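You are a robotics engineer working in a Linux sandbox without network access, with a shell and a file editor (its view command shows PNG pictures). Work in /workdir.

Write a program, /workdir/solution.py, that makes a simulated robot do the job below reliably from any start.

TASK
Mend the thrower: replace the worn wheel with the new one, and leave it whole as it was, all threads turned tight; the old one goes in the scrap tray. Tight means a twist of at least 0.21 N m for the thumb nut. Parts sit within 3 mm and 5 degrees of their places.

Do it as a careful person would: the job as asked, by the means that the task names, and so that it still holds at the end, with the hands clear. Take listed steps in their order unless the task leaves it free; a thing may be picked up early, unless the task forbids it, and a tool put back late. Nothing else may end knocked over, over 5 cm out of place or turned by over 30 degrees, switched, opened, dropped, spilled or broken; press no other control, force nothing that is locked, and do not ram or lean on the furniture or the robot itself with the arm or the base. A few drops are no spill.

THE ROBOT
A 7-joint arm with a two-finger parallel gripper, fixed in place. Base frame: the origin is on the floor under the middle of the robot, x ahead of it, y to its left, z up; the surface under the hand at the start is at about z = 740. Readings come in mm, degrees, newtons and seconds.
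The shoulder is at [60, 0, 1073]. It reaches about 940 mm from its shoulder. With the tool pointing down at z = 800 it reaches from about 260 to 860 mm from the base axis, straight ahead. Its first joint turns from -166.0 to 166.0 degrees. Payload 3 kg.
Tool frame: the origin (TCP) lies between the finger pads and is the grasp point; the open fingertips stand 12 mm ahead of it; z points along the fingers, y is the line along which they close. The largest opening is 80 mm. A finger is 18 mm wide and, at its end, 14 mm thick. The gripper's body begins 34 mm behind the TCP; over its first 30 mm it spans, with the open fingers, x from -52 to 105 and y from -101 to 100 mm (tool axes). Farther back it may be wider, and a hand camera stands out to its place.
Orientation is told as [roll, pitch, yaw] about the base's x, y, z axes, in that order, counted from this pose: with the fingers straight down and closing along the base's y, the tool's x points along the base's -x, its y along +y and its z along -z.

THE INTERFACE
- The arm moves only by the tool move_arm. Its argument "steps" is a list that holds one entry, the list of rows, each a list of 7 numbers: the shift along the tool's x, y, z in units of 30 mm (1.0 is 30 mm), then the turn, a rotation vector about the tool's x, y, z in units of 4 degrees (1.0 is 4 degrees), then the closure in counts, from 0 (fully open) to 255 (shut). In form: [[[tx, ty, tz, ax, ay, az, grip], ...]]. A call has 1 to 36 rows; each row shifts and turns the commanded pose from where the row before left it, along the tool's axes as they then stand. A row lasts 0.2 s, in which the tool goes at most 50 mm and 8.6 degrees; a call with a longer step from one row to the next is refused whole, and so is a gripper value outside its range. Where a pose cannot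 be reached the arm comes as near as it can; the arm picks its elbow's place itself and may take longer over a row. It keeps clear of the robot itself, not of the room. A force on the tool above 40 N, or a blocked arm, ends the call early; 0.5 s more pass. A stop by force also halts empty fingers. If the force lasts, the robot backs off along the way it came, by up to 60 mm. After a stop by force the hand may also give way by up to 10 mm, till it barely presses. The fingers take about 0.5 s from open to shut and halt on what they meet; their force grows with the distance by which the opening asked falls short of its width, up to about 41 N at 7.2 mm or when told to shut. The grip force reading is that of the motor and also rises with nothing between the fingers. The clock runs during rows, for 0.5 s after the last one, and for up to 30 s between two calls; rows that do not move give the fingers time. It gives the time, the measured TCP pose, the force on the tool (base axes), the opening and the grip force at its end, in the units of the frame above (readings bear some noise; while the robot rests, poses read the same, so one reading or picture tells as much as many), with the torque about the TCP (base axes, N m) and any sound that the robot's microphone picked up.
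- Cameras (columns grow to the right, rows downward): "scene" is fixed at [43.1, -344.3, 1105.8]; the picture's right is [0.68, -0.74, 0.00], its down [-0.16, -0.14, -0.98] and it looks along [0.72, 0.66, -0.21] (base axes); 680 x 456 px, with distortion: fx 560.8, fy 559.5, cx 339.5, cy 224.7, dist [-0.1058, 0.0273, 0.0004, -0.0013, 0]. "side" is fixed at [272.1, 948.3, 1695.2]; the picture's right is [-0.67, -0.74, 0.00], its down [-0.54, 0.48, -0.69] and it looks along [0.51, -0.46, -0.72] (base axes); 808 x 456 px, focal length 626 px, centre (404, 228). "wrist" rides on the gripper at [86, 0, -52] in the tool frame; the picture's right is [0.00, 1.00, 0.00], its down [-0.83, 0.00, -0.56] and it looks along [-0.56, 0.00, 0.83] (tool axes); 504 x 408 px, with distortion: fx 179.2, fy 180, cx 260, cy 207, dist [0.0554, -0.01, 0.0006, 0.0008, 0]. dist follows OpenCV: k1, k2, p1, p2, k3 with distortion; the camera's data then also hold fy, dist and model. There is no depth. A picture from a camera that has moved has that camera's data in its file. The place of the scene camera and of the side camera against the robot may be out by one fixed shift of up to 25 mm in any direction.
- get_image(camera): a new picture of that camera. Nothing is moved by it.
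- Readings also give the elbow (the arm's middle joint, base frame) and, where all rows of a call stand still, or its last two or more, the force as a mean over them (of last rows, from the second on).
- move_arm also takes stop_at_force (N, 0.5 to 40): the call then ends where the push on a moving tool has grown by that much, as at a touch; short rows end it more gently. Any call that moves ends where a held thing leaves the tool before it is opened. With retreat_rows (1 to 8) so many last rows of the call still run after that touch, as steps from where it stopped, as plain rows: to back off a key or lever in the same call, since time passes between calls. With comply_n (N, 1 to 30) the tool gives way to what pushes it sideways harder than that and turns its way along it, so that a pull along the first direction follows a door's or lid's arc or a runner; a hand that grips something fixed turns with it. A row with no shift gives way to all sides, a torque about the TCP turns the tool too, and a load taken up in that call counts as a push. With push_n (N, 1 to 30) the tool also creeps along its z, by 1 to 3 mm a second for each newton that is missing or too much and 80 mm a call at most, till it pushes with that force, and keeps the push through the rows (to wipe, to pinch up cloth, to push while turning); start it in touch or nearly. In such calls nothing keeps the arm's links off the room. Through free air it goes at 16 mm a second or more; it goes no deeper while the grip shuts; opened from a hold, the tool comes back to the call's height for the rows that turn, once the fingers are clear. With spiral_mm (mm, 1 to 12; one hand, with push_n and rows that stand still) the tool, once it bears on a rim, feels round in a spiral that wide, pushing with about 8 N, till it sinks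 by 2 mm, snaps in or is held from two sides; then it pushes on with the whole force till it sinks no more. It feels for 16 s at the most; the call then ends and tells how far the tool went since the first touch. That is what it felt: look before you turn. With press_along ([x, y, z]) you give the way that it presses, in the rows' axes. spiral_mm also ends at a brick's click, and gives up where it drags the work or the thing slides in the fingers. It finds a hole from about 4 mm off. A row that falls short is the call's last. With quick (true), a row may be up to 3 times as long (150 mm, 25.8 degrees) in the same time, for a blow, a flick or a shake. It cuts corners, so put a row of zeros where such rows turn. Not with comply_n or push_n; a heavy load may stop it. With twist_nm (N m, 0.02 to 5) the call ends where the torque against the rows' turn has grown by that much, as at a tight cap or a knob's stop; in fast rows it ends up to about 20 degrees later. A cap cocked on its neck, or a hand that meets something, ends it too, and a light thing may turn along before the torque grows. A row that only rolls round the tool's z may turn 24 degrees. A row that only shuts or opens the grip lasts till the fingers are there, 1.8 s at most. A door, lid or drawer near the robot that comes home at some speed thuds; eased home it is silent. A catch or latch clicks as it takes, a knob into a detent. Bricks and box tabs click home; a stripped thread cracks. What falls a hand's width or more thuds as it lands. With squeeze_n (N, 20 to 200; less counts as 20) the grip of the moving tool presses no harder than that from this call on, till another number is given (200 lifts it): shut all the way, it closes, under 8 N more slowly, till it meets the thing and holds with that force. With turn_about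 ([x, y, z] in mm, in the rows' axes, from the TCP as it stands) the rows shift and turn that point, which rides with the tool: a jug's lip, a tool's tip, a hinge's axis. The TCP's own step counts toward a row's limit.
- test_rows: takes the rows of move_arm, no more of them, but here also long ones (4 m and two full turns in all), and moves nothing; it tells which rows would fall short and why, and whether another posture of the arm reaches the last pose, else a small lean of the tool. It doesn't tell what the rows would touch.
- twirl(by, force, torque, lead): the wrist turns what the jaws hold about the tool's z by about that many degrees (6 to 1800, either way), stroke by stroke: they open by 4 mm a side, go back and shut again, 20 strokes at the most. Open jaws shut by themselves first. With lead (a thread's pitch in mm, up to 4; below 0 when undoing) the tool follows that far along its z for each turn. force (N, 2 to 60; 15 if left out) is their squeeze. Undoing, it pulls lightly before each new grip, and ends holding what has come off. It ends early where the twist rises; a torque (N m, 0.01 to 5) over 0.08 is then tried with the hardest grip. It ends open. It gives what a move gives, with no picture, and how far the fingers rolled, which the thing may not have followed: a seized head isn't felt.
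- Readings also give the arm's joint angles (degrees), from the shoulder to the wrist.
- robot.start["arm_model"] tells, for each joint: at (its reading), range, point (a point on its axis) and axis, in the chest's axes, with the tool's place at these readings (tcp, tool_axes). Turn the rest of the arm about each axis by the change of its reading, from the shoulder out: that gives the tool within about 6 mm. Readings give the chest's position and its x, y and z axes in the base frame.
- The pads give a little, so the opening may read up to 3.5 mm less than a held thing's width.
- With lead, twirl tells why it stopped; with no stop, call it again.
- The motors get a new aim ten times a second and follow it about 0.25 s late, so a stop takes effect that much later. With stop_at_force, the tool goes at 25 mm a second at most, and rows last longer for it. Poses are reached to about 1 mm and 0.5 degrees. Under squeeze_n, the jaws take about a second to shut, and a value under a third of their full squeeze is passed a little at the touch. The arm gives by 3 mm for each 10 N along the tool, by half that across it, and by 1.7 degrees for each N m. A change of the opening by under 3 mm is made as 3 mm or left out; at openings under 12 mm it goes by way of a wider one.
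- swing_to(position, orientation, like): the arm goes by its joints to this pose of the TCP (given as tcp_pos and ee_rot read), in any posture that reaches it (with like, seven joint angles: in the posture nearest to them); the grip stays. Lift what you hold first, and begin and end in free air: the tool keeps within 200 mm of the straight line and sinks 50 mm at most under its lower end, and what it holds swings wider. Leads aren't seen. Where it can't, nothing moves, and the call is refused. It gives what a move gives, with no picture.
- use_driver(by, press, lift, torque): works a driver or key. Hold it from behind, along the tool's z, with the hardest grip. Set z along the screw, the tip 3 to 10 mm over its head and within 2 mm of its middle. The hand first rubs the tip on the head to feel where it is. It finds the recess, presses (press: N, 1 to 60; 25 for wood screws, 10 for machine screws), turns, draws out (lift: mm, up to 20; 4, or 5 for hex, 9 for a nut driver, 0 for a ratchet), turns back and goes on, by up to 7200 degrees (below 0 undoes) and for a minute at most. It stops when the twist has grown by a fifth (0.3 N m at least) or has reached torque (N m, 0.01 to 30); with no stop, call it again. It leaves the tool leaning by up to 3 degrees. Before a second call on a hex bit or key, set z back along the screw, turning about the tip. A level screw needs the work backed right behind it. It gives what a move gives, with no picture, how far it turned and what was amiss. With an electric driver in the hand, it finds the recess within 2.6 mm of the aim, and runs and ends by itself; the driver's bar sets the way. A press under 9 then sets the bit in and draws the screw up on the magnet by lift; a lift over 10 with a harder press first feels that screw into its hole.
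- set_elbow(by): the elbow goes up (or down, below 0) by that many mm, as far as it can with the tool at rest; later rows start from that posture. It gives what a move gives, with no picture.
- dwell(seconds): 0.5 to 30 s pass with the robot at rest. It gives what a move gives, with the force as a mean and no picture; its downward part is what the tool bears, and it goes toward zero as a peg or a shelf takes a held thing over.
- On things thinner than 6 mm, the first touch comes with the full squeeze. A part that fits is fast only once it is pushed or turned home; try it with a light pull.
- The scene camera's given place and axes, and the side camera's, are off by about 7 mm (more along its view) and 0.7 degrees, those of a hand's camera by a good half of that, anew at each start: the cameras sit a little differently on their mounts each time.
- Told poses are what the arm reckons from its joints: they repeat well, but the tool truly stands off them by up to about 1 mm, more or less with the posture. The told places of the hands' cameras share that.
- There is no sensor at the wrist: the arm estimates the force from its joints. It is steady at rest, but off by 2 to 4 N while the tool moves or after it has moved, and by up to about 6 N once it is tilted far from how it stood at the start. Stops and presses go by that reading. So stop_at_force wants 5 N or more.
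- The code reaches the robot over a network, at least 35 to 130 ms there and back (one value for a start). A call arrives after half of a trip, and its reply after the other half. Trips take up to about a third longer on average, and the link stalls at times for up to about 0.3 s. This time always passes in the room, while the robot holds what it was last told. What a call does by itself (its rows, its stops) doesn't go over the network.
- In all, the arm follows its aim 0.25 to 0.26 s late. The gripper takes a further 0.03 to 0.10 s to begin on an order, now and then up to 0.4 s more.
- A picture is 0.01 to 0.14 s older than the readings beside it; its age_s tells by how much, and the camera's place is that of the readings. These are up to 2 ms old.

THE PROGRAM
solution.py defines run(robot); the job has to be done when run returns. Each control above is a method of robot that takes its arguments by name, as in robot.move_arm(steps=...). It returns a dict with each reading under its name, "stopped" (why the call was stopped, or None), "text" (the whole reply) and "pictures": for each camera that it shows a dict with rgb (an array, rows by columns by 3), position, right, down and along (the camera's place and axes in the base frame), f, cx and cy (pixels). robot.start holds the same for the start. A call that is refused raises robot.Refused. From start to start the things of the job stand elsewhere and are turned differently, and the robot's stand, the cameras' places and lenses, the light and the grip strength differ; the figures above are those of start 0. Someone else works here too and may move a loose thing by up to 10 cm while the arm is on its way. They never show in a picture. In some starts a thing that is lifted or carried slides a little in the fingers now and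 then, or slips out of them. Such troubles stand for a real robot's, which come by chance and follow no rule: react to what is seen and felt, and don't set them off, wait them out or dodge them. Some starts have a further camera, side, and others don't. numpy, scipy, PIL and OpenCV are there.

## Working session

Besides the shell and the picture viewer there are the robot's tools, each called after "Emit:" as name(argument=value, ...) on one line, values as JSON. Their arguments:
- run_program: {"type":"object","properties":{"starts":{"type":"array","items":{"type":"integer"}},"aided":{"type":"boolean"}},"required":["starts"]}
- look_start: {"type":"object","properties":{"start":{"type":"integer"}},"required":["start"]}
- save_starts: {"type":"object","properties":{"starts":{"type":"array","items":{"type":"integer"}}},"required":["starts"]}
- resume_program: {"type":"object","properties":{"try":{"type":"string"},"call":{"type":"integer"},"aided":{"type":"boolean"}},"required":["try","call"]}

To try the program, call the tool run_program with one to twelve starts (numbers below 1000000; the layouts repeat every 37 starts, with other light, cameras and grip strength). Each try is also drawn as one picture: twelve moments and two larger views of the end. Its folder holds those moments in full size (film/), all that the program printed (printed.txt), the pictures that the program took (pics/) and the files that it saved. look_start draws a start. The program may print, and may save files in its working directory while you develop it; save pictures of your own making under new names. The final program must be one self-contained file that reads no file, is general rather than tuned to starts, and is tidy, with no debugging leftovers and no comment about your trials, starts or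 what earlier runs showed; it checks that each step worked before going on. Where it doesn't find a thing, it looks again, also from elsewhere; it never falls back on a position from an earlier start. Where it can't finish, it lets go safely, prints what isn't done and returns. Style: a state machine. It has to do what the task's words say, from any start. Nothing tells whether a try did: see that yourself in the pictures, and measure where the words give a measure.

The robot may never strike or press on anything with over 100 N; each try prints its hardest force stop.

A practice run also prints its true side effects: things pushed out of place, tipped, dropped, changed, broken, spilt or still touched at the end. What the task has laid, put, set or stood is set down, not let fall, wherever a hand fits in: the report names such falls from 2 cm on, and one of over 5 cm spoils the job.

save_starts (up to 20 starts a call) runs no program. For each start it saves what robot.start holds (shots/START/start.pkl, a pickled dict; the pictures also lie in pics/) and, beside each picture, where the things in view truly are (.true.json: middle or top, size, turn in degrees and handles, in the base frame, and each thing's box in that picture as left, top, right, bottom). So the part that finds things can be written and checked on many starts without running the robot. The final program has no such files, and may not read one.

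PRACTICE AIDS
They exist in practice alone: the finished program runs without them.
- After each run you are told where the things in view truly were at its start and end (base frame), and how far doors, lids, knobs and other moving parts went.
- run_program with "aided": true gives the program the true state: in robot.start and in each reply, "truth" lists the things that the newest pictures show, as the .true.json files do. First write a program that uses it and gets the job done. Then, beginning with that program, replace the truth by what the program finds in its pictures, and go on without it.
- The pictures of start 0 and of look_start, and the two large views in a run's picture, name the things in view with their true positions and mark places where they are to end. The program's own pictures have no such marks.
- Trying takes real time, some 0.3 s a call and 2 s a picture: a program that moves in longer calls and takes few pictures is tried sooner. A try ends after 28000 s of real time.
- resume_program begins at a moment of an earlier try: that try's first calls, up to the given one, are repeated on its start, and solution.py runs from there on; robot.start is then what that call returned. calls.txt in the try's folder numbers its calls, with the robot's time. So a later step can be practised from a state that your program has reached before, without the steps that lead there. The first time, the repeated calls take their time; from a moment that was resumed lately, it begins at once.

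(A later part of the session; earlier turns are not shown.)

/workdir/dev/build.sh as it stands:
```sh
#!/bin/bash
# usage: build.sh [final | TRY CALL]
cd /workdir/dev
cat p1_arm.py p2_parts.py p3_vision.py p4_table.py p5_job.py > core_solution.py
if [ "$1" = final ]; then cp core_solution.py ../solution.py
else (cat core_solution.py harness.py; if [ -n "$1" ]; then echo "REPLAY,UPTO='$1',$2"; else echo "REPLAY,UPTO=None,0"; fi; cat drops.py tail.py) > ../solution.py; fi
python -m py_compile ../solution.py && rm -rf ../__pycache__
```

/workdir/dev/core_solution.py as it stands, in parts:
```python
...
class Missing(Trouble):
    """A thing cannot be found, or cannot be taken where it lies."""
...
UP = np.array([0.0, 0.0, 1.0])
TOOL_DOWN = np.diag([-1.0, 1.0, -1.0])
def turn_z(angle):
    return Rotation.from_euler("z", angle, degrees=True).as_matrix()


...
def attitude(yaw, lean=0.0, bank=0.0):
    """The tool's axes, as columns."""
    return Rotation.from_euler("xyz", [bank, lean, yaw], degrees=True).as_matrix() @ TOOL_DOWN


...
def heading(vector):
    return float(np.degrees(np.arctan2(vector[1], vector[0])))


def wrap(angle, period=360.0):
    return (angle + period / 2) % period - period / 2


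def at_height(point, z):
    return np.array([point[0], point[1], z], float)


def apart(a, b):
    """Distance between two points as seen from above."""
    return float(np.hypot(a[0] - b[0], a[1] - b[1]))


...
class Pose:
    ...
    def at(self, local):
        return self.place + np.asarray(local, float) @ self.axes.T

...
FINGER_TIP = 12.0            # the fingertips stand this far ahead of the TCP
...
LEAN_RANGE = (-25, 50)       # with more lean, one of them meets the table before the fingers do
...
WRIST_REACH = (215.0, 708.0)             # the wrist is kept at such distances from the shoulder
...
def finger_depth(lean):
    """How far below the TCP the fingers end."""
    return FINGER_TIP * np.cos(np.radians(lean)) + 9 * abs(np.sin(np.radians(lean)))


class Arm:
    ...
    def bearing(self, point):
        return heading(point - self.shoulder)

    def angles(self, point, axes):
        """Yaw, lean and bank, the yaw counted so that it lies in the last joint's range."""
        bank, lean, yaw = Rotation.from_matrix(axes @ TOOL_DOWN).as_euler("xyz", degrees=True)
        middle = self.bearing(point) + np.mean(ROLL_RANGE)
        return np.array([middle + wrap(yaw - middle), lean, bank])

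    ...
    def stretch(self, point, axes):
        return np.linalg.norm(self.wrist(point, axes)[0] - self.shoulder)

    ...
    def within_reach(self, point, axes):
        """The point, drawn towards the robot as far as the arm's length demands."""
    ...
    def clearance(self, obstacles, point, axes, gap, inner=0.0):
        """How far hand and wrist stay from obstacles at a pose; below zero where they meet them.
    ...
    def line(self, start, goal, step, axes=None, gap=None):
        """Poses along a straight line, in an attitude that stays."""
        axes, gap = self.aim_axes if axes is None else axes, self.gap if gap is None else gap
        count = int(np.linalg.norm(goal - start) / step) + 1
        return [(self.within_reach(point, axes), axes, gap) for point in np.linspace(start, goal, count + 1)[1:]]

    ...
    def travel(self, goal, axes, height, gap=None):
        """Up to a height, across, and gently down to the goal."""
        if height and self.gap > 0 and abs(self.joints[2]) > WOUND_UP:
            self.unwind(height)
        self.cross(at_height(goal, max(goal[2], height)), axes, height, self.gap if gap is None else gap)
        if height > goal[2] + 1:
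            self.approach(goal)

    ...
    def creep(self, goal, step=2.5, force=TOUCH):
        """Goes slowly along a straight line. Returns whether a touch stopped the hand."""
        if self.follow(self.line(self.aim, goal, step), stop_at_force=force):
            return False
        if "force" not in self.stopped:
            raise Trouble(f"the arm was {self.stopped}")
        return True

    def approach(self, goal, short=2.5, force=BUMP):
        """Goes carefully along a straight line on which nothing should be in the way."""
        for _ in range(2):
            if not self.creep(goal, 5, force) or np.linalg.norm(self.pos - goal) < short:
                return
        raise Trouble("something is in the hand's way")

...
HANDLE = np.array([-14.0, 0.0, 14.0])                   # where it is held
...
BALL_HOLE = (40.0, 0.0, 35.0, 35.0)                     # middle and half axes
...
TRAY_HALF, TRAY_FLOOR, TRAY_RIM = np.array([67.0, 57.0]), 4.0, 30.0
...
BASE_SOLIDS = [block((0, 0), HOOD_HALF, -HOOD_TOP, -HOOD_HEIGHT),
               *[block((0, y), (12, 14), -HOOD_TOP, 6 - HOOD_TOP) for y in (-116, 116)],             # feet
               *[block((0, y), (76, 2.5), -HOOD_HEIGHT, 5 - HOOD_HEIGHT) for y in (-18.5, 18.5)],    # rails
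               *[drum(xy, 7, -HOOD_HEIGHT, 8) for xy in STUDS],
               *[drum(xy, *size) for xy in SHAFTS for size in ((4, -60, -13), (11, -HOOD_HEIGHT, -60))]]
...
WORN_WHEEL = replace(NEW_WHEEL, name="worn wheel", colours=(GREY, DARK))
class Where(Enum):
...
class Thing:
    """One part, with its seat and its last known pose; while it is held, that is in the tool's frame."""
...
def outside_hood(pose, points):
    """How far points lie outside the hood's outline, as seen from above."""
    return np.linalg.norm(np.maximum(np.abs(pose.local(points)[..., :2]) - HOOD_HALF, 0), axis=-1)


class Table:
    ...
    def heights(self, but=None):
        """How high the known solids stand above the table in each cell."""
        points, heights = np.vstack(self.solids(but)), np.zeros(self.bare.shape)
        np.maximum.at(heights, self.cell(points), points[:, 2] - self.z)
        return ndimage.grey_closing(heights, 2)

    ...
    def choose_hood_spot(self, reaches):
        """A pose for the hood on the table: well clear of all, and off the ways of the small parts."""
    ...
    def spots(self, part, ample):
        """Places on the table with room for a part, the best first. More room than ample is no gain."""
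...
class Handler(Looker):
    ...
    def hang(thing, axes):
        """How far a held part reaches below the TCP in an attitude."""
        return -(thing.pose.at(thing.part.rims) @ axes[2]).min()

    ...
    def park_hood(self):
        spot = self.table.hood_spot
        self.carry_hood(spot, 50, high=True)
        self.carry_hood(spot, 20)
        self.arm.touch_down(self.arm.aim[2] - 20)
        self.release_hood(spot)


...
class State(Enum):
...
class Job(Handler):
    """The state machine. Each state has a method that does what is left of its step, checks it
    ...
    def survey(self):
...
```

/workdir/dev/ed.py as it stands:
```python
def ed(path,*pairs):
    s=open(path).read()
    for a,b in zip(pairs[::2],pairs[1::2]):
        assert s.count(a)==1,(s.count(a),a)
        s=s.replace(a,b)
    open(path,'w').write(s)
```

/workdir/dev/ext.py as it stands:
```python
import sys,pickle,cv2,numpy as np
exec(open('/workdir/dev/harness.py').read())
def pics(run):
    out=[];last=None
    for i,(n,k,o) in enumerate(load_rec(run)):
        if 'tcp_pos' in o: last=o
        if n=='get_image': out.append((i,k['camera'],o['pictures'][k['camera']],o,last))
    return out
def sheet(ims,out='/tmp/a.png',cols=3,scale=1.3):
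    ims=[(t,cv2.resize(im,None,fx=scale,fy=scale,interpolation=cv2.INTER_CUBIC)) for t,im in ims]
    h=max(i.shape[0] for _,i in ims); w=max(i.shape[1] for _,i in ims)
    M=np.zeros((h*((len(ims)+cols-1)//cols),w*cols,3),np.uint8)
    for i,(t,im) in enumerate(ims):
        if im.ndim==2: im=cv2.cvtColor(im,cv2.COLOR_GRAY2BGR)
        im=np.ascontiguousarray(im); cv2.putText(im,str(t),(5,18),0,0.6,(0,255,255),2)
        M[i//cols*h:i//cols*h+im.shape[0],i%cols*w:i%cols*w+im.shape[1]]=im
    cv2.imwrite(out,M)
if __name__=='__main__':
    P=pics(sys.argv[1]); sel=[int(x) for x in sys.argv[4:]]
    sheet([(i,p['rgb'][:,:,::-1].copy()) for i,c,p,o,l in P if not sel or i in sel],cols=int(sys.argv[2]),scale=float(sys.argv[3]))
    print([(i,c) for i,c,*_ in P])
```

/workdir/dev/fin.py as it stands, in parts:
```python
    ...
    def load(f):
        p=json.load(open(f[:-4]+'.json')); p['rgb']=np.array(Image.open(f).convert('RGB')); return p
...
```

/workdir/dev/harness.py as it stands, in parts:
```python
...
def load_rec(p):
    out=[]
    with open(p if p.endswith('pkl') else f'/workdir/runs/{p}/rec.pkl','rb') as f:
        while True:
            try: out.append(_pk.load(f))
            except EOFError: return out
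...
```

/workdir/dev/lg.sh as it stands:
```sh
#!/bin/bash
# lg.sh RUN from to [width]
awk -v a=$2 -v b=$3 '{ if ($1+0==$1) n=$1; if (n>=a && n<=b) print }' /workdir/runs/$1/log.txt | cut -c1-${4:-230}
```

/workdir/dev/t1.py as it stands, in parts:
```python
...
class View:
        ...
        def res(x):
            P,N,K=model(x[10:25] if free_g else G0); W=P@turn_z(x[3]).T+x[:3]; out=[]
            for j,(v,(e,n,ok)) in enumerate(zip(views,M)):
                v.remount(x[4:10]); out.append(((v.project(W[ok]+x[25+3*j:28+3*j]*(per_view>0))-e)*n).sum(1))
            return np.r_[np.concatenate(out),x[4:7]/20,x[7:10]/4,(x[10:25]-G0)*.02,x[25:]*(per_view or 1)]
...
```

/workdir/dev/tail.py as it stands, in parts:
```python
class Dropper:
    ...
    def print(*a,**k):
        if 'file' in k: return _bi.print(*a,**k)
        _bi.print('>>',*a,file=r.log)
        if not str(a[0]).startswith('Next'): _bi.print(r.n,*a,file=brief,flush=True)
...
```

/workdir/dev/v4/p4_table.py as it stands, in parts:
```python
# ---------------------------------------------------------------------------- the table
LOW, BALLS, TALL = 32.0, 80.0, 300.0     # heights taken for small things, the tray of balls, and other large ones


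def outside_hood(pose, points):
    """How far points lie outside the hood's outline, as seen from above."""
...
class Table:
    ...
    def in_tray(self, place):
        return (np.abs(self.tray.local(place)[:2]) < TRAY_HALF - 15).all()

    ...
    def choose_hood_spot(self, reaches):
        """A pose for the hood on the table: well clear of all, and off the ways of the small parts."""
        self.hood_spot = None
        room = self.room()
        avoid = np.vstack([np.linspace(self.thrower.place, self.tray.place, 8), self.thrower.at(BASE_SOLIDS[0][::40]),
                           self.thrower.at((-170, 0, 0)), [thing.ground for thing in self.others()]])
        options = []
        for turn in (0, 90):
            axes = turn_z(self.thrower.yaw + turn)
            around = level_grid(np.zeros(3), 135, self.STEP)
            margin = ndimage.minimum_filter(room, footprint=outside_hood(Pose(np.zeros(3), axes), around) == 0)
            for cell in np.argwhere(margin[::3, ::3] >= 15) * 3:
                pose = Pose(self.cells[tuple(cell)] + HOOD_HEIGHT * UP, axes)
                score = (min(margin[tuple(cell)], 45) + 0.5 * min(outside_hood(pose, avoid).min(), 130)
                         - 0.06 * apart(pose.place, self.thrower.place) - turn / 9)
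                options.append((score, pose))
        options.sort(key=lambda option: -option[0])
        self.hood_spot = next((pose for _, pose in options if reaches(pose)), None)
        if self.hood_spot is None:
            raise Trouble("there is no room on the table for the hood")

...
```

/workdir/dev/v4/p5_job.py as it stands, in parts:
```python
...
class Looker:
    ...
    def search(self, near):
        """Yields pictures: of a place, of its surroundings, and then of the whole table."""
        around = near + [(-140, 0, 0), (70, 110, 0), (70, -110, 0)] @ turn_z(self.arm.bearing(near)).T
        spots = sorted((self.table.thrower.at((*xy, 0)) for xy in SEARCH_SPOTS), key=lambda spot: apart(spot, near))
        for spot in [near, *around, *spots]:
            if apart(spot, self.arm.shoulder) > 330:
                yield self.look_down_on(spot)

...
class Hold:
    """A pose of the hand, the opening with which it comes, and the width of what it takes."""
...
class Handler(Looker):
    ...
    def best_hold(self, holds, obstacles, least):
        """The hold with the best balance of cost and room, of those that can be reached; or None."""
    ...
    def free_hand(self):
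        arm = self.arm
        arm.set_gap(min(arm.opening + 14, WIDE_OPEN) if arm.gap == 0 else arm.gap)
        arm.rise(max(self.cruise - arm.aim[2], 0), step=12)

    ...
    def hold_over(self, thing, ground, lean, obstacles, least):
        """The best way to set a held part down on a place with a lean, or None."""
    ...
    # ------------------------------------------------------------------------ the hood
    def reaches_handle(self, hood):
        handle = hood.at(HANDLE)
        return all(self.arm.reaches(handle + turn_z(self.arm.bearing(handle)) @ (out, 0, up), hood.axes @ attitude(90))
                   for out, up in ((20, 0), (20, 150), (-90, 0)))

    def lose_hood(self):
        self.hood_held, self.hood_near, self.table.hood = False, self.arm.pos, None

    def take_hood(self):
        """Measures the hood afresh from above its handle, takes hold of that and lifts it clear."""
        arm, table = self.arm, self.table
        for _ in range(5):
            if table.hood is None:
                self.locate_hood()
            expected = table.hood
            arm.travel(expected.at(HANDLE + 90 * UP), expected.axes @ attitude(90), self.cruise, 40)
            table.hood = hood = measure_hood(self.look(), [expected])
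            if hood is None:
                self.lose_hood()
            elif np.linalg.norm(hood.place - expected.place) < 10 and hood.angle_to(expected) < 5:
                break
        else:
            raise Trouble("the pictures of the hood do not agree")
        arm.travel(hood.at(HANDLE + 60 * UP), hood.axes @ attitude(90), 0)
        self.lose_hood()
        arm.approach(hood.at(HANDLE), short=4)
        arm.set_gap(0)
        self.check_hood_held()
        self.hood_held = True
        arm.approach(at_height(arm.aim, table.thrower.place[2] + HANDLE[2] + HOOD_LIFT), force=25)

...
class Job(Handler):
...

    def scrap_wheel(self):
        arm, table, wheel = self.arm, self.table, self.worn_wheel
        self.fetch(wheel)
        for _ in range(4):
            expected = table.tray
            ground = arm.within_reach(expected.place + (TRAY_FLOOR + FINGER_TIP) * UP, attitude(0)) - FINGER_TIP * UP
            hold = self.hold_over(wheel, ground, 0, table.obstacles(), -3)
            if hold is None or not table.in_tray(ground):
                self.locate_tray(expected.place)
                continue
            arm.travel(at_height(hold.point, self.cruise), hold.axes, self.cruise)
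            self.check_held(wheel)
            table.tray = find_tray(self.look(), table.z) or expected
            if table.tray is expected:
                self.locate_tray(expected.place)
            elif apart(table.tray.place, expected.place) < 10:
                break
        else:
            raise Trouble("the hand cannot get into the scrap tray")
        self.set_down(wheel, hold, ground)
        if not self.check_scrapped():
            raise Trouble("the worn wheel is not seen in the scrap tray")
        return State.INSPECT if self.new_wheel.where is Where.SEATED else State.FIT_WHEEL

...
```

```bash
cd /workdir/dev; cat > t26.py <<'E'
# replays the survey of one run per layout and stores the table
import sys,glob,pickle,re,numpy as np,io,contextlib
from multiprocessing import Pool
import core_solution as S
from ext import load_rec
class Fake:
    class Refused(Exception): pass
    def __init__(s,R): s.R=R; s.n=0; s.start=R[0][2]
    def __getattr__(s,name):
        def call(**k):
            s.n+=1; nm,kk,o=s.R[s.n]; assert nm==name,(s.n,nm,name); return o
        return call
def one(item):
    lay,runs=item
    for run in runs:
        try:
            j=S.Job(Fake(load_rec(run)))
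            with contextlib.redirect_stdout(io.StringIO()): j.survey()
            j.arm.robot=None
            return lay,(run,j.table,j.arm)
        except Exception as e: err=repr(e)
    print(lay,'failed',err); return lay,None
if __name__=='__main__':
    by={}
    for f in sorted(glob.glob('../runs/*/rec.pkl'),reverse=True):
        run=f.split('/')[-2]
        if int(run[:3])>=20: by.setdefault(int(run.split('start')[1])%37,[]).append(run)
    print(sorted(set(range(37))-set(by)))
    with Pool(2) as p: res=dict(p.map(one,sorted(by.items()),1))
    pickle.dump({k:v for k,v in res.items() if v},open('data/tables.pkl','wb'))
E
timeout 570 python t26.py; ls -la data/tables.pkl
```

```text
[28, 30, 31]
-rw-r--r-- 1 agent agent 69158250 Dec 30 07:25 data/tables.pkl
```

```bash
cd /workdir/dev; cat > t27.py <<'E'
import pickle,numpy as np,sys
from core_solution import *
T=pickle.load(open('data/tables.pkl','rb'))
def spare(arm,hood):
    h=hood.at(HANDLE); r=turn_z(arm.bearing(h))
    return next((o for o in range(0,300,5) if not all(arm.reaches(h+r@(o,0,u),hood.axes@attitude(90)) for u in (0,150))),300)
from PIL import Image,ImageDraw
tiles=[]
for lay,(run,t,arm) in sorted(T.items()):
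    out=[]; spots=[]
    for m in (20,110):
        def reaches(hood):
            h=hood.at(HANDLE)
            return all(arm.reaches(h+turn_z(arm.bearing(h))@(o,0,u),hood.axes@attitude(90)) for o,u in ((m,0),(m,150),(-90,0)))
        try:
            t.choose_hood_spot(reaches); s=t.hood_spot; t.hood_spot=None
            room=t.room()[outside_hood(s,t.cells)==0].min()
            out.append(f"{s.place[:2].round()} y{wrap(s.yaw-t.thrower.yaw):.0f} spare {spare(arm,s)} room {room:.0f} thr {outside_hood(s,t.thrower.at(BASE_SOLIDS[0][::10])).min():.0f}"); spots.append(s)
        except Trouble: out.append('NONE')
    print(lay,t.thrower.place[:2].round(),' | '.join(out) if out[0]!=out[1] else out[0])
    if out[0]!=out[1]:
        im=np.zeros((*t.bare.shape,3),np.uint8); im[t.top]=60; im[t.bare&t.top]=(150,110,70); im[t.heights()>0]=(200,200,200)
        for s,c in zip(spots,((255,0,0),(0,255,0))):
            d=outside_hood(s,t.cells); im[(d>0)&(d<8)]=c
        d=np.linalg.norm((t.cells-arm.shoulder)[...,:2],axis=2); im[abs(d-790)<3]=(0,120,255)
        im=Image.fromarray(im[::-1,::-1]).resize((330,330),0); ImageDraw.Draw(im).text((3,3),str(lay)); tiles.append(im)
im=Image.new('RGB',(330*4,330*((len(tiles)+3)//4)))
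for i,t in enumerate(tiles): im.paste(t,(330*(i%4),330*(i//4)))
im.save('/tmp/a.png')
E
timeout 570 python t27.py
```

```text
0 [725. 399.] [525.  64.] y0 spare 300 room 45 thr 136
1 [265. 690.] [380. 325.] y0 spare 300 room 56 thr 135
2 [625. 400.] [455. 110.] y0 spare 300 room 60 thr 85
3 [625. 500.] [695.  45.] y0 spare 165 room 56 thr 251
4 [625. 500.] [440. 195.] y0 spare 300 room 40 thr 103
5 [625. 401.] [470.  81.] y0 spare 300 room 55 thr 114
6 [725. 400.] [840. -40.] y0 spare 25 room 46 thr 236 | [735. -70.] y0 spare 125 room 45 thr 266
7 [674. 400.] [804. -25.] y0 spare 60 room 45 thr 221 | [459.  95.] y0 spare 300 room 45 thr 113
8 [625. 500.] [425. 225.] y0 spare 300 room 45 thr 79
9 [675. 400.] [475. 110.] y0 spare 300 room 47 thr 93
10 [625. 500.] [695.  75.] y0 spare 165 room 45 thr 221
11 [625. 350.] [680. -90.] y0 spare 175 room 60 thr 236
12 [625. 400.] [425. 545.] y0 spare 140 room 35 thr 34
13 [676. 300.] [536. 610.] y90 spare 25 room 51 thr 126 | [461. 460.] y0 spare 190 room 45 thr 51
14 [725. 350.] [510.  30.] y0 spare 300 room 45 thr 127
15 [625. 350.] [470.  45.] y0 spare 300 room 65 thr 100
16 [625. 300.] [485. 640.] y0 spare 30 room 57 thr 134 | [470. -35.] y0 spare 300 room 76 thr 133
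17 [725. 301.] [555. -34.] y0 spare 300 room 46 thr 131
18 [625. 300.] [485. 640.] y0 spare 30 room 46 thr 137 | [425. 430.] y0 spare 235 room 35 thr 35
19 [625. 350.] [470.  15.] y0 spare 300 room 75 thr 131
20 [625. 400.] [455.  95.] y0 spare 300 room 65 thr 100
21 [725. 300.] [ 765. -155.] y0 spare 80 room 65 thr 251 | [ 720. -170.] y0 spare 120 room 50 thr 266
22 [625. 400.] [755. -40.] y0 spare 105 room 45 thr 237 | [740. -55.] y0 spare 120 room 60 thr 252
23 [676. 298.] [ 731. -157.] y0 spare 115 room 55 thr 250
24 [625. 449.] [440. 159.] y0 spare 300 room 56 thr 88
25 [675. 400.] [715. -85.] y90 spare 130 room 47 thr 301
26 [626. 301.] [486. 641.] y0 spare 30 room 57 thr 136 | [471. -64.] y0 spare 300 room 45 thr 161
27 [726. 349.] [ 826. -136.] y0 spare 25 room 35 thr 281 | [496.  14.] y0 spare 300 room 25 thr 146
29 [478. 548.] [203. 753.] y0 spare 35 room 57 thr 135 | [143. 678.] y0 spare 115 room 42 thr 124
32 [625. 501.] [425. 196.] y90 spare 300 room 45 thr 122
33 [624. 400.] [454.  65.] y90 spare 300 room 50 thr 149
34 [195. 689.] [-65. 654.] y0 spare 130 room 40 thr 46
35 [675. 350.] [805. -90.] y0 spare 55 room 45 thr 237 | [ 730. -135.] y0 spare 120 room 40 thr 281
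36 [725. 400.] [555.  65.] y0 spare 300 room 68 thr 131
```

View /tmp/a.png

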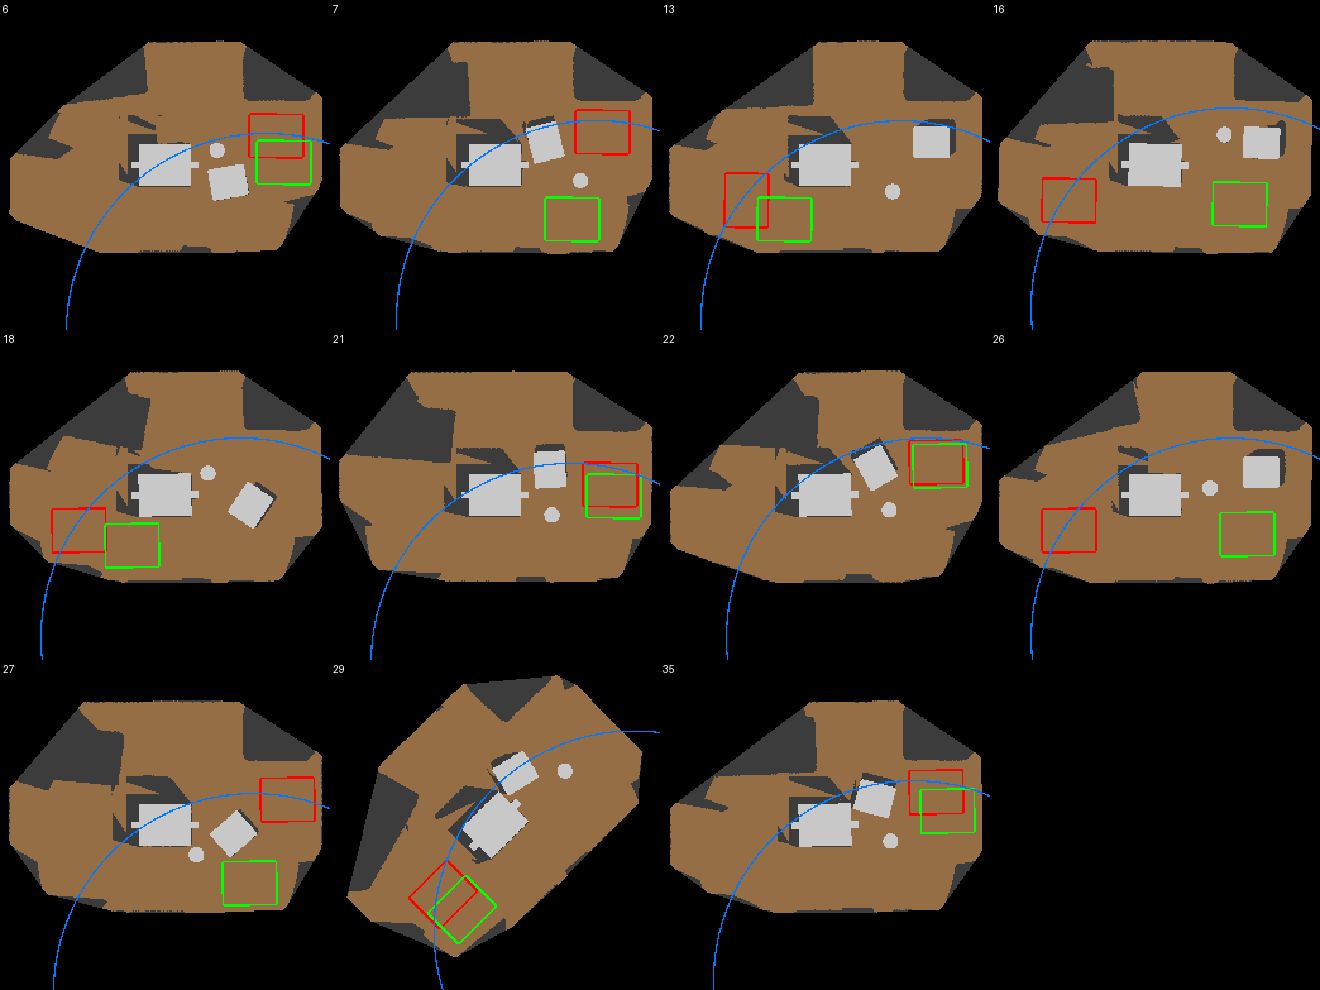

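```bash
cd /workdir/dev; python - <<'E'
from ed import ed
ed('p4_table.py',
"""and other large ones

""","""and other large ones
SPARE_REACH = (110, 20)                  # the hood is left that far within reach, or at least that far

""",
"""        self.hood_spot = next((pose for _, pose in options if reaches(pose)), None)
""","""        self.hood_spot = next((pose for spare in SPARE_REACH for _, pose in options if reaches(pose, spare)), None)
""")
ed('p5_job.py',
'''    def reaches_handle(self, hood):
''','''    def reaches_handle(self, hood, spare):
''',
"for out, up in ((20, 0), (20, 150), (-90, 0)))","for out, up in ((spare, 0), (spare, 150), (-90, 0)))",
'''    def take_hood(self):
''','''    def draw_hood_in(self):
        """Hooks the shut fingers into the ball hole of a hood that lies too far out, and draws it nearer."""
        arm, hood, obstacles = self.arm, self.table.hood, self.table.obstacles()
        hole, inward = hood.at((*BALL_HOLE[:2], 0)), -turn_z(arm.bearing(hood.place))[:, 0]
        holds = [Hold(hole + offset * inward + (finger_depth(lean) - 7) * UP, attitude(yaw, lean), 0, 0, abs(lean) / 5)
                 for offset in (0, 15) for lean in (LEAN_RANGE[0], 0, 20, 30, 40) for yaw in range(0, 360, 10)]
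        hold = self.best_hold(holds, obstacles[np.linalg.norm(obstacles - hole, axis=1) > BALL_HOLE[2] + 1], 0)
        if hold is None:
            raise Missing("the hood is out of reach")
        way = min(arm.stretch(hood.at(HANDLE), hood.axes @ attitude(90)) - WRIST_REACH[1] + 60, 120)
        arm.travel(hold.point + 35 * UP, hold.axes, self.cruise, 0)
        self.lose_hood()
        arm.approach(hold.point)
        arm.creep(hold.point + way * inward, 5, 20)
        arm.run(arm.line(arm.aim, arm.aim + 40 * UP - 8 * inward, 10))
        self.free_hand()

    def take_hood(self):
''',
'''            expected = table.hood
            arm.travel(expected.at(HANDLE + 90 * UP)''','''            expected = table.hood
            if arm.stretch(expected.at(HANDLE), expected.axes @ attitude(90)) > WRIST_REACH[1] + 4:
                self.draw_hood_in()
                continue
            arm.travel(expected.at(HANDLE + 90 * UP)''',
'''    def scrap_wheel(self):
''','''    def hold_in_tray(self):
        """A place in the scrap tray and the way to set the worn wheel down there, or None for both.
        The hand leans only if the tray is too far off."""
        tray, obstacles = self.table.tray, self.table.obstacles()
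        for lean, inward in product((0, -15, 25), (0, 18)):
            ground = tray.place + turn_z(self.arm.bearing(tray.place)) @ (-inward, 0, TRAY_FLOOR)
            hold = self.hold_over(self.worn_wheel, ground, lean, obstacles, -3)
            if hold:
                return ground, hold
        return None, None

    def scrap_wheel(self):
''',
'''            ground = arm.within_reach(expected.place + (TRAY_FLOOR + FINGER_TIP) * UP, attitude(0)) - FINGER_TIP * UP
            hold = self.hold_over(wheel, ground, 0, table.obstacles(), -3)
            if hold is None or not table.in_tray(ground):
''','''            ground, hold = self.hold_in_tray()
            if hold is None:
''')
E
cat > drops.py <<'E'
SEED=3
TORTURE=0
CHANCE=0
NEAR=0
EARLY=0
DROPS={}
SPARE_REACH=(20,)
E
./build.sh; cat > t28.py <<'E'
import pickle,numpy as np,sys,time
from core_solution import *
T=pickle.load(open('data/tables.pkl','rb'))
for lay,(run,t,arm) in sorted(T.items()):
    j=Job.__new__(Job); j.arm=arm; j.table=t; j.failed=[]
    w=j.worn_wheel=Thing(WORN_WHEEL,None,Pose(np.array([0,0,22.]),TOOL_DOWN),Where.HELD,55.0)
    t0=t.tray; out=[]
    for d in (0,50,100):
        t.tray=Pose(t0.place+turn_z(arm.bearing(t0.place))@(d,0,0),t0.axes)
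        g,h=j.hold_in_tray(); out.append('none' if h is None else f"lean {arm.angles(h.point,h.axes)[1]:.0f} in {apart(g,t.tray.place):.0f}")
    print(lay,t0.place[:2].round(),out)
E
timeout 500 python t28.py
```

```text
0 [813. -22.] ['lean 0 in 0', 'lean 0 in 18', 'lean -15 in 18']
1 [626. 456.] ['lean 0 in 0', 'lean 0 in 0', 'lean -15 in 0']
2 [715. -19.] ['lean 0 in 0', 'lean 0 in 0', 'lean 0 in 0']
3 [645. 286.] ['lean 0 in 0', 'lean 0 in 0', 'lean 0 in 0']
4 [715.  79.] ['lean 0 in 0', 'lean 0 in 0', 'lean 0 in 0']
5 [717. -20.] ['lean 0 in 0', 'lean 0 in 0', 'lean 0 in 0']
6 [657. 149.] ['lean 0 in 0', 'lean 0 in 0', 'lean 0 in 0']
7 [763. 202.] ['lean 0 in 0', 'lean 0 in 0', 'lean -15 in 0']
8 [716.  80.] ['lean 0 in 0', 'lean 0 in 0', 'lean 0 in 0']
9 [766. -20.] ['lean 0 in 0', 'lean 0 in 0', 'lean 0 in 18']
10 [730. 309.] ['lean 0 in 0', 'lean 0 in 0', 'lean -15 in 18']
11 [695. 149.] ['lean 0 in 0', 'lean 0 in 0', 'lean 0 in 0']
12 [718. -19.] ['lean 0 in 0', 'lean 0 in 0', 'lean 0 in 0']
13 [ 765. -122.] ['lean 0 in 0', 'lean 0 in 0', 'lean -15 in 0']
14 [814. -71.] ['lean 0 in 0', 'lean -15 in 0', 'lean 25 in 0']
15 [715. -71.] ['lean 0 in 0', 'lean 0 in 0', 'lean 0 in 0']
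16 [ 712. -121.] ['lean 0 in 0', 'lean 0 in 0', 'lean 0 in 0']
17 [ 814. -119.] ['lean 0 in 0', 'lean -15 in 0', 'lean 25 in 18']
18 [585. -39.] ['lean 0 in 0', 'lean 0 in 0', 'lean 0 in 0']
19 [714. -70.] ['lean 0 in 0', 'lean 0 in 0', 'lean 0 in 0']
20 [715. -20.] ['lean 0 in 0', 'lean 0 in 0', 'lean 0 in 0']
21 [825.  83.] ['lean 0 in 0', 'lean -15 in 0', 'lean 25 in 18']
22 [732. 199.] ['lean 0 in 0', 'lean 0 in 0', 'lean 0 in 18']
23 [769.  88.] ['lean 0 in 0', 'lean 0 in 0', 'lean -15 in 0']
24 [715.  29.] ['lean 0 in 0', 'lean 0 in 0', 'lean 0 in 0']
25 [751. 142.] ['lean 0 in 0', 'lean 0 in 0', 'lean 0 in 18']
26 [ 716. -119.] ['lean 0 in 0', 'lean 0 in 0', 'lean 0 in 0']
27 [690.  78.] ['lean 0 in 0', 'lean 0 in 0', 'lean 0 in 0']
29 [683. 466.] ['lean 0 in 0', 'lean -15 in 0', 'none']
32 [713.  81.] ['lean 0 in 0', 'lean 0 in 0', 'lean 0 in 0']
33 [717. -20.] ['lean 0 in 0', 'lean 0 in 0', 'lean 0 in 0']
34 [554. 453.] ['lean 0 in 0', 'lean 0 in 0', 'lean 0 in 0']
35 [779. 153.] ['lean 0 in 0', 'lean 0 in 0', 'lean -15 in 0']
36 [815. -20.] ['lean 0 in 0', 'lean 0 in 18', 'lean 25 in 0']
```

```bash
cd /workdir/dev; cat >> drops.py <<'E'
import re as _re2
_m=_re2.search(r'start(\d+)',_os.getcwd()); _S=int(_m.group(1)) if _m else -1
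if _S in (215,223):
    def _h(self):
        g=self.table.tray.place+TRAY_FLOOR*UP
        return g,self.hold_over(self.worn_wheel,g,{215:25,223:-15}[_S],self.table.obstacles(),-3)
    Job.hold_in_tray=_h
E
./build.sh
```

```text
(no output)
```

Emit:
run_program(starts=[212,215,223], aided=true)

```text
start 212: the program ran to its end; ended at 1008 s after 362 calls; force stops 0; side effects: none; picture: runs/035_start212/film.png
truly, at the start (base frame, mm): new wheel middle [608.0, 226.0, 754.0], turned -91.0 degrees; blue hood middle [725.0, 350.0, 831.0], turned -90.0 degrees; thumb nut middle [781.0, 422.0, 867.0], turned -90.0 degrees; thumb nut middle [781.0, 278.0, 867.0], turned -90.0 degrees; worn wheel middle [700.0, 293.0, 809.0], turned -90.0 degrees; thrower scrap top [690.0, 79.0, 744.0], turned -49.0 degrees
truly, at the end (base frame, mm): new wheel middle [700.0, 293.0, 809.0], turned -91.0 degrees; blue hood middle [725.0, 351.0, 831.0], turned -90.0 degrees; thumb nut middle [781.0, 422.0, 867.0], turned -42.0 degrees; thumb nut middle [781.0, 278.0, 867.0], turned 56.0 degrees; worn wheel middle [690.0, 79.0, 758.0], turned -50.0 degrees; thrower scrap top [690.0, 79.0, 744.0], turned -49.0 degrees; scrap tray middle [690.0, 79.0, 755.0], turned -49.0 degrees

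start 215: the program ran to its end; ended at 1031 s after 442 calls; force stops 0; side effects: none; picture: runs/035_start215/film.png
truly, at the start (base frame, mm): new wheel middle [399.0, 314.0, 754.0], turned 108.0 degrees; brass spacer middle [600.0, 393.0, 827.0], turned -90.0 degrees; blue hood middle [625.0, 450.0, 831.0], turned -90.0 degrees; thumb nut middle [681.0, 522.0, 867.0], turned -90.0 degrees; thumb nut middle [681.0, 378.0, 867.0], turned -90.0 degrees; worn wheel middle [600.0, 393.0, 809.0], turned -90.0 degrees; thrower scrap top [537.0, 179.0, 744.0], turned 22.0 degrees
truly, at the end (base frame, mm): new wheel middle [399.0, 314.0, 754.0], turned 108.0 degrees; brass spacer middle [395.0, 400.0, 744.0], turned -90.0 degrees; blue hood middle [756.0, 69.0, 788.0], turned -90.0 degrees; shaft cap middle [475.0, 380.0, 747.0], turned -90.0 degrees; thumb nut middle [455.0, 559.0, 752.0], turned -126.0 degrees; thumb nut middle [435.0, 459.0, 752.0], turned -132.0 degrees; worn wheel middle [415.0, 661.0, 754.0], turned 89.0 degrees; thrower scrap top [537.0, 179.0, 744.0], turned 22.0 degrees

start 223: the program ran to its end; ended at 994 s after 353 calls; force stops 0; side effects: none; picture: runs/035_start223/film.png
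truly, at the start (base frame, mm): drive wheel middle [207.0, 712.0, 809.0], turned -45.0 degrees; new wheel middle [497.0, 658.0, 754.0], turned -135.0 degrees; blue hood middle [265.0, 689.0, 831.0], turned -45.0 degrees; thumb nut middle [254.0, 780.0, 867.0], turned -45.0 degrees; thumb nut middle [356.0, 678.0, 867.0], turned -45.0 degrees; thrower scrap top [626.0, 456.0, 744.0], turned -45.0 degrees
truly, at the end (base frame, mm): new wheel middle [288.0, 632.0, 809.0], turned -103.0 degrees; blue hood middle [265.0, 690.0, 831.0], turned -45.0 degrees; thumb nut middle [254.0, 780.0, 867.0], turned -64.0 degrees; thumb nut middle [356.0, 678.0, 867.0], turned 119.0 degrees; worn wheel middle [630.0, 462.0, 758.0], turned -39.0 degrees; thrower scrap top [626.0, 456.0, 744.0], turned -45.0 degrees; ball thrower leaflet middle [280.0, 1125.0, 873.0], turned -36.0 degrees
```

```bash
cd /workdir/dev; for s in 212 215 223; do echo == $s; cut -c1-150 ../runs/035_start$s/brief.txt; done; grep -n "draw_hood" ../runs/035_start212/log.txt | head -1
```

```text
== 212
27 The new wheel is found somewhere else, tilted by 0 degrees.
200 Another look is needed: the hand does not hold the shaft cap.
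213 The shaft cap is upright on the table, with room round it, tilted by 0 degrees.
287 A thumb nut is tight at 0.47 N m.
352 A thumb nut is tight at 0.52 N m.
362 The thrower is mended.
362 thrower (array([724.98, 349.97, 856.1 ]), -0.59) mount [ 0.29 -2.22 -3.23 -0.3  -0.19  0.63] clock [764. 360. 957.] 362
== 215
27 The new wheel is upright on the table, with room round it, tilted by 0 degrees.
160 That did not work: the hand cannot get into the scrap tray.
180 The worn wheel is upright on the table, with room round it, tilted by 0 degrees.
199 That did not work: the hand cannot get into the scrap tray.
219 The worn wheel is upright on the table, with room round it, tilted by 0 degrees.
238 That did not work: the hand cannot get into the scrap tray.
258 The worn wheel is upright on the table, with room round it, tilted by 0 degrees.
277 That did not work: the hand cannot get into the scrap tray.
297 The worn wheel is upright on the table, with room round it, tilted by 0 degrees.
316 That did not work: the hand cannot get into the scrap tray.
336 The worn wheel is upright on the table, with room round it, tilted by 0 degrees.
355 That did not work: the hand cannot get into the scrap tray.
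375 The worn wheel is upright on the table, with room round it, tilted by 0 degrees.
394 That did not work: the hand cannot get into the scrap tray.
414 The worn wheel is upright on the table, with room round it, tilted by 0 degrees.
433 That did not work: the hand cannot get into the scrap tray.
442 Not done: put the worn wheel in the scrap tray; fit the new wheel; put the spacer back; press the shaft cap on; put the hood back; turn the thumb 
442 thrower (array([625.74, 449.61, 854.9 ]), -0.26) mount [-2.11  0.32  0.32  0.14 -0.55  0.21] clock [416. 660. 829.] 442
== 223
27 The new wheel is upright on the table, with room round it, tilted by 0 degrees.
282 A thumb nut is tight at 0.31 N m.
343 A thumb nut is tight at 0.32 N m.
353 The thrower is mended.
353 thrower (array([265.61, 690.44, 855.9 ]), 45.29) mount [-0.63  1.97  2.73  0.4   0.08 -0.07] clock [288. 732. 956.] 353
```

```bash
cd /workdir/dev; n=$(grep "draw_hood" ../runs/035_start212/log.txt | head -1 | cut -d' ' -f1); ./lg.sh 035_start212 $((n-8)) $((n+16)) 220; echo; grep "scrap_wheel" ../runs/035_start223/log.txt | cut -c1-200 | tail -14; echo; grep "feel_twist\|tight\|stroke" ../runs/035_start223/log.txt | tail -24 | cut -c1-150
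```

```text
>> Next: find the thrower, the new wheel and the scrap tray.
1 hrower/look_down_on/look_from/travel/cross/glide 4.0 15 p 655.1 324.4 1055.9 r 0.0 -0.1 28.6 F -1.0 -0.6 -2.6 Mz 0.06 op 80.1 0.1  
2 thrower/find_thrower/look_down_on/look_from/look PIC new wheel [608.0, 226.0, 754.0] y-91 t0; blue hood [725.0, 350.0, 831.0] y-90 t0; thumb nut [781.0, 422.0, 867.0] y-90 t0; thumb nut [781.0, 278.0, 867.0] y-90 t0; t
3 vey/measure_thrower/look_from/travel/cross/glide 7.3 12 p 691.9 326.9 950.0 r -0.1 0.1 -55.2 F 0.1 0.1 0.3 Mz 0.2 op 80.1 0.0  
4 survey/measure_thrower/look_from/look PIC 
5 vey/measure_thrower/look_from/travel/cross/glide 10.8 14 p 691.2 352.0 950.2 r 0.0 0.0 50.1 F -0.5 0.5 1.7 Mz 0.04 op 80.1 0.1  
6 survey/measure_thrower/look_from/look PIC 
7 vey/measure_thrower/look_from/travel/cross/glide 14.5 15 p 680.7 326.7 943.4 r -0.3 0.1 160.3 F -0.1 0.4 -1.3 Mz 0.06 op 80.1 0.0  
8 survey/measure_thrower/look_from/look PIC 
9 survey/measure_thrower/travel/cross/glide 15.9 3 p 675.0 295.7 925.1 r -0.3 0.2 160.3 F -0.9 1.4 1.4 Mz 0.04 op 0.0 31.1  
10 survey/measure_thrower/travel/approach/creep 17.9 7 p 674.6 295.7 891.7 r -0.3 0.2 160.3 F 0.3 -0.8 0.3 Mz -0.07 op 0.0 31.0 stop=12.0  
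11 survey/measure_thrower/touch_down/creep 20.8 19 p 674.7 295.8 868.1 r -0.2 0.2 160.3 F -1.4 -0.4 3.1 Mz -0.02 op 0.0 30.8 stop=7.0 stopped in row 12: TOUCH 
12 survey/measure_thrower 22.0 3 p 674.5 295.6 888.5 r -0.2 0.1 160.3 F -1.8 -1.8 -1.0 Mz -0.11 op 79.9 0.0  
13 survey/look_down_on/look_from/travel/cross/glide 27.3 23 p 692.8 94.8 1026.2 r -0.1 0.0 8.7 F -1.9 0.3 -0.5 Mz 0.06 op 79.9 0.0  
14 survey/look_down_on/look_from/look PIC 
15 search/look_down_on/look_from/travel/cross/glide 28.7 3 p 692.1 95.5 978.3 r -0.1 0.0 8.8 F 1.2 0.0 0.8 Mz -0.08 op 79.9 0.0  
16 y/locate_tray/search/look_down_on/look_from/look PIC tennis ball [1040.0, -50.0, 776.0] y-90 t0

146 scrap_wheel/fetch/pick_up/take_off_shaft/rise 437.3 5 p 288.1 631.9 880.5 r 0.0 0.0 45.4 F 0.1 0.3 -1.4 Mz -0.24 op 55.6 41.0  
147 scrap_wheel/travel/cross/glide 442.5 23 p 627.6 457.7 902.5 r -0.1 -15.2 49.8 F 0.8 -1.0 -0.8 Mz -0.1 op 55.6 40.7  
148 scrap_wheel/look PIC worn wheel [628.0, 459.0, 893.0] y-40 t15
149 scrap_wheel/set_down/creep 447.7 22 p 627.7 457.5 792.9 r -0.1 -15.2 49.8 F 0.2 0.3 0.2 Mz -0.08 op 55.6 40.5 stop=12.0  
150 scrap_wheel/set_down/touch_down/creep 450.6 12 p 628.0 458.5 773.9 r -0.1 -15.1 49.8 F -0.4 0.6 0.9 Mz 0.1 op 55.6 40.8 stop=7.0 stopped in row 11: TOUCH 
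151 scrap_wheel/set_down/set_gap 451.5 1 p 628.0 458.5 773.8 r -0.1 -15.1 49.8 F -0.4 0.2 0.6 Mz 0.11 op 67.6 0.1 sque=200  
152 scrap_wheel/set_down/rise 452.6 3 p 627.8 458.2 798.4 r -0.1 -15.1 49.8 F 0.0 0.8 -0.4 Mz -0.19 op 67.6 0.1  
153 scrap_wheel/set_down 453.6 2 p 628.0 457.6 838.9 r -0.1 -15.1 49.8 F 0.6 0.1 -1.9 Mz -0.36 op 73.6 0.1  

320 fit_nuts/screw_on/stroke 899.1 27 p 254.7 780.2 875.9 r 0.1 15.1 -172.9 F 3.2 0.1 1.6 Mz -0.07 op 28.3 31.9 sque=36  
321 fit_nuts/screw_on/stroke 905.9 27 p 254.2 780.1 875.6 r -0.2 15.0 -173.0 F 2.9 1.1 2.0 Mz -0.16 op 28.3 32.0 sque=36  
322 fit_nuts/screw_on/stroke 912.9 27 p 253.9 779.9 875.1 r 0.0 15.0 -173.0 F 1.6 -1.8 1.7 Mz -0.21 op 28.4 32.3 sque=36  
323 fit_nuts/screw_on/stroke 919.8 27 p 254.3 780.0 875.3 r 0.0 15.2 -172.9 F 4.1 0.5 1.9 Mz -0.14 op 28.3 31.7 sque=36  
324 fit_nuts/screw_on/stroke 926.6 27 p 254.2 779.9 874.9 r -0.2 14.9 -173.0 F 2.2 1.1 2.9 Mz -0.06 op 28.4 32.2 sque=36  
325 fit_nuts/screw_on/stroke 933.5 27 p 253.7 780.1 874.1 r -0.1 15.1 -173.0 F 0.4 -1.5 -0.5 Mz -0.19 op 28.3 32.1 sque=36  
326 fit_nuts/screw_on/stroke 940.1 27 p 254.1 780.1 873.9 r 0.1 15.0 -172.8 F 3.1 1.0 -0.3 Mz -0.2 op 28.4 32.3 sque=36  
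327 fit_nuts/screw_on/stroke 946.9 27 p 254.0 780.1 874.1 r 0.2 14.9 -172.9 F 1.8 -2.3 1.7 Mz -0.13 op 28.3 31.8 sque=36  
328 fit_nuts/screw_on/stroke 953.7 27 p 252.6 779.9 873.6 r -0.1 14.9 -172.4 F 1.2 -2.1 2.2 Mz 0.14 op 28.4 32.3 sque=36  
330 fit_nuts/screw_on/idle_twist/feel_twist 957.6 1 p 253.4 779.6 874.3 r -0.1 15.3 -166.9 F -0.4 1.1 -0.7 Mz -0.21 op 44.4 0.1  
331 fit_nuts/screw_on/idle_twist/feel_twist 958.3 1 p 253.4 779.6 873.7 r -0.1 15.2 -170.1 F -0.5 0.7 -0.4 Mz -0.06 op 44.4 0.1  
332 fit_nuts/screw_on/idle_twist/feel_twist 959.1 1 p 253.8 779.7 874.0 r -0.1 15.2 -172.9 F 0.3 1.3 0.2 Mz -0.07 op 44.4 0.1  
333 fit_nuts/screw_on/idle_twist/feel_twist 959.8 1 p 254.1 779.8 874.1 r -0.2 15.2 -176.1 F 0.0 0.2 0.4 Mz -0.06 op 44.4 0.0  
334 fit_nuts/screw_on/idle_twist/feel_twist 960.5 1 p 253.4 780.0 873.5 r -0.1 15.2 -178.9 F 0.0 0.7 -0.4 Mz -0.16 op 44.4 0.1  
335 fit_nuts/screw_on/idle_twist/feel_twist 961.3 1 p 253.9 779.9 873.7 r -0.2 15.1 177.8 F 0.5 0.8 -0.5 Mz -0.26 op 44.4 0.0  
336 fit_nuts/screw_on/stroke 968.2 28 p 253.2 780.0 873.6 r 0.1 15.0 -172.1 F 1.0 -1.1 1.0 Mz 0.23 op 28.4 32.4 sque=36  
337 fit_nuts/screw_on/feel_twist 968.9 1 p 253.6 780.1 873.5 r 0.2 15.1 -175.2 F 1.0 0.9 2.3 Mz 0.09 op 28.3 31.9  
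338 fit_nuts/screw_on/feel_twist 969.7 1 p 253.9 780.2 873.5 r 0.2 15.1 -178.0 F 0.4 -0.1 2.1 Mz 0.09 op 28.3 31.6  
339 fit_nuts/screw_on/feel_twist 970.4 1 p 253.9 780.4 873.5 r -0.1 15.1 179.0 F 1.7 2.6 2.8 Mz 0.31 op 28.3 31.9  
340 fit_nuts/screw_on/stroke 975.6 19 p 252.7 779.9 873.5 r -0.3 15.2 -172.0 F 0.3 0.8 1.4 Mz 0.25 op 28.4 32.4 sque=36  
341 fit_nuts/screw_on/feel_twist 976.3 1 p 253.1 780.1 873.4 r -0.3 15.1 -175.4 F 0.7 3.5 1.5 Mz 0.11 op 28.4 31.9  
342 fit_nuts/screw_on/feel_twist 977.0 1 p 252.8 780.1 873.3 r -0.1 15.2 -178.3 F -0.9 2.5 3.2 Mz 0.16 op 28.3 32.1  
343 fit_nuts/screw_on/feel_twist 977.8 1 p 253.1 780.2 873.4 r -0.1 15.2 179.0 F -1.9 4.3 1.1 Mz 0.29 op 28.3 31.9  
>> A thumb nut is tight at 0.32 N m.
```

```bash
cd /workdir/dev; cat > drops.py <<'E'
SEED=3
TORTURE=0
CHANCE=0
NEAR=0
EARLY=0
DROPS={}
SPARE_REACH=(20,)
class Job(Job):
    def gather_nuts(s):
        a,t=s.arm,s.table
        if not getattr(s,'pushed',0):
            s.pushed=1; h=t.hood; out=turn_z(a.bearing(h.place))[:,0]
            ax=h.axes[:,0] if abs(h.axes[:,0]@out)>0.7 else h.axes[:,1]; d=28 if abs(h.axes[:,0]@out)>0.7 else 55
            ax=ax*np.sign(ax@out); p=h.at(HANDLE)-d*ax+12*UP
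            axes=next(x for x in [attitude(heading(ax)+180,30),attitude(heading(ax),-25),attitude(heading(ax)+180,40)] if a.reaches(p+75*ax,x) or a.reaches(p+55*ax,x))
            a.travel(p+40*UP,axes,s.cruise,0); a.approach(p); a.creep(p+112*ax,5,20); a.run(a.line(a.aim,a.aim-10*ax+40*UP,10)); s.free_hand()
            print('== pushed')
        s.take_hood(); s.park_hood(); print('== hood fetched')
        return State.DONE
E
./build.sh; python - <<'E'
import pickle,numpy as np
from core_solution import *
T=pickle.load(open('data/tables.pkl','rb'))
run,t,arm=T[27]; j=Job.__new__(Job); j.arm=arm; j.table=t; j.failed=[]
w=Thing(WORN_WHEEL,None,Pose(np.array([0,0,22.]),TOOL_DOWN),Where.HELD,55.0)
for p in ((537,179),(690,79),(850,-50)):
    t.tray=Pose(at_height(p,t.z),turn_z(112)); g=t.tray.place+4*UP; pt=g+max(j.hang(w,attitude(0,25)),finger_depth(25))*UP; ob=t.obstacles(); ob=ob[ob[:,2]>g[2]+2.5]
    print(p,[(y,round(arm.clearance(ob,pt,attitude(y,25),67,55))) for y in range(0,360,20) if all(arm.reaches(pt+u*UP,attitude(y,25)) for u in (0,65))])
E
```

```text
(537, 179) [(0, -7), (20, -1), (40, 0), (60, -12), (80, 4), (100, 4), (120, 4), (140, 4), (260, 4), (280, 4), (300, 4), (320, 4), (340, 2)]
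(690, 79) [(0, 10), (20, 13), (40, 11), (60, 9), (80, 4), (100, 4), (120, 4), (140, 4), (160, 8), (240, 9), (260, 4), (280, 4), (300, 4), (320, 4), (340, 8)]
(850, -50) [(100, 4), (120, 4), (140, 4), (160, 8), (180, 10), (240, 9), (260, 4)]
```

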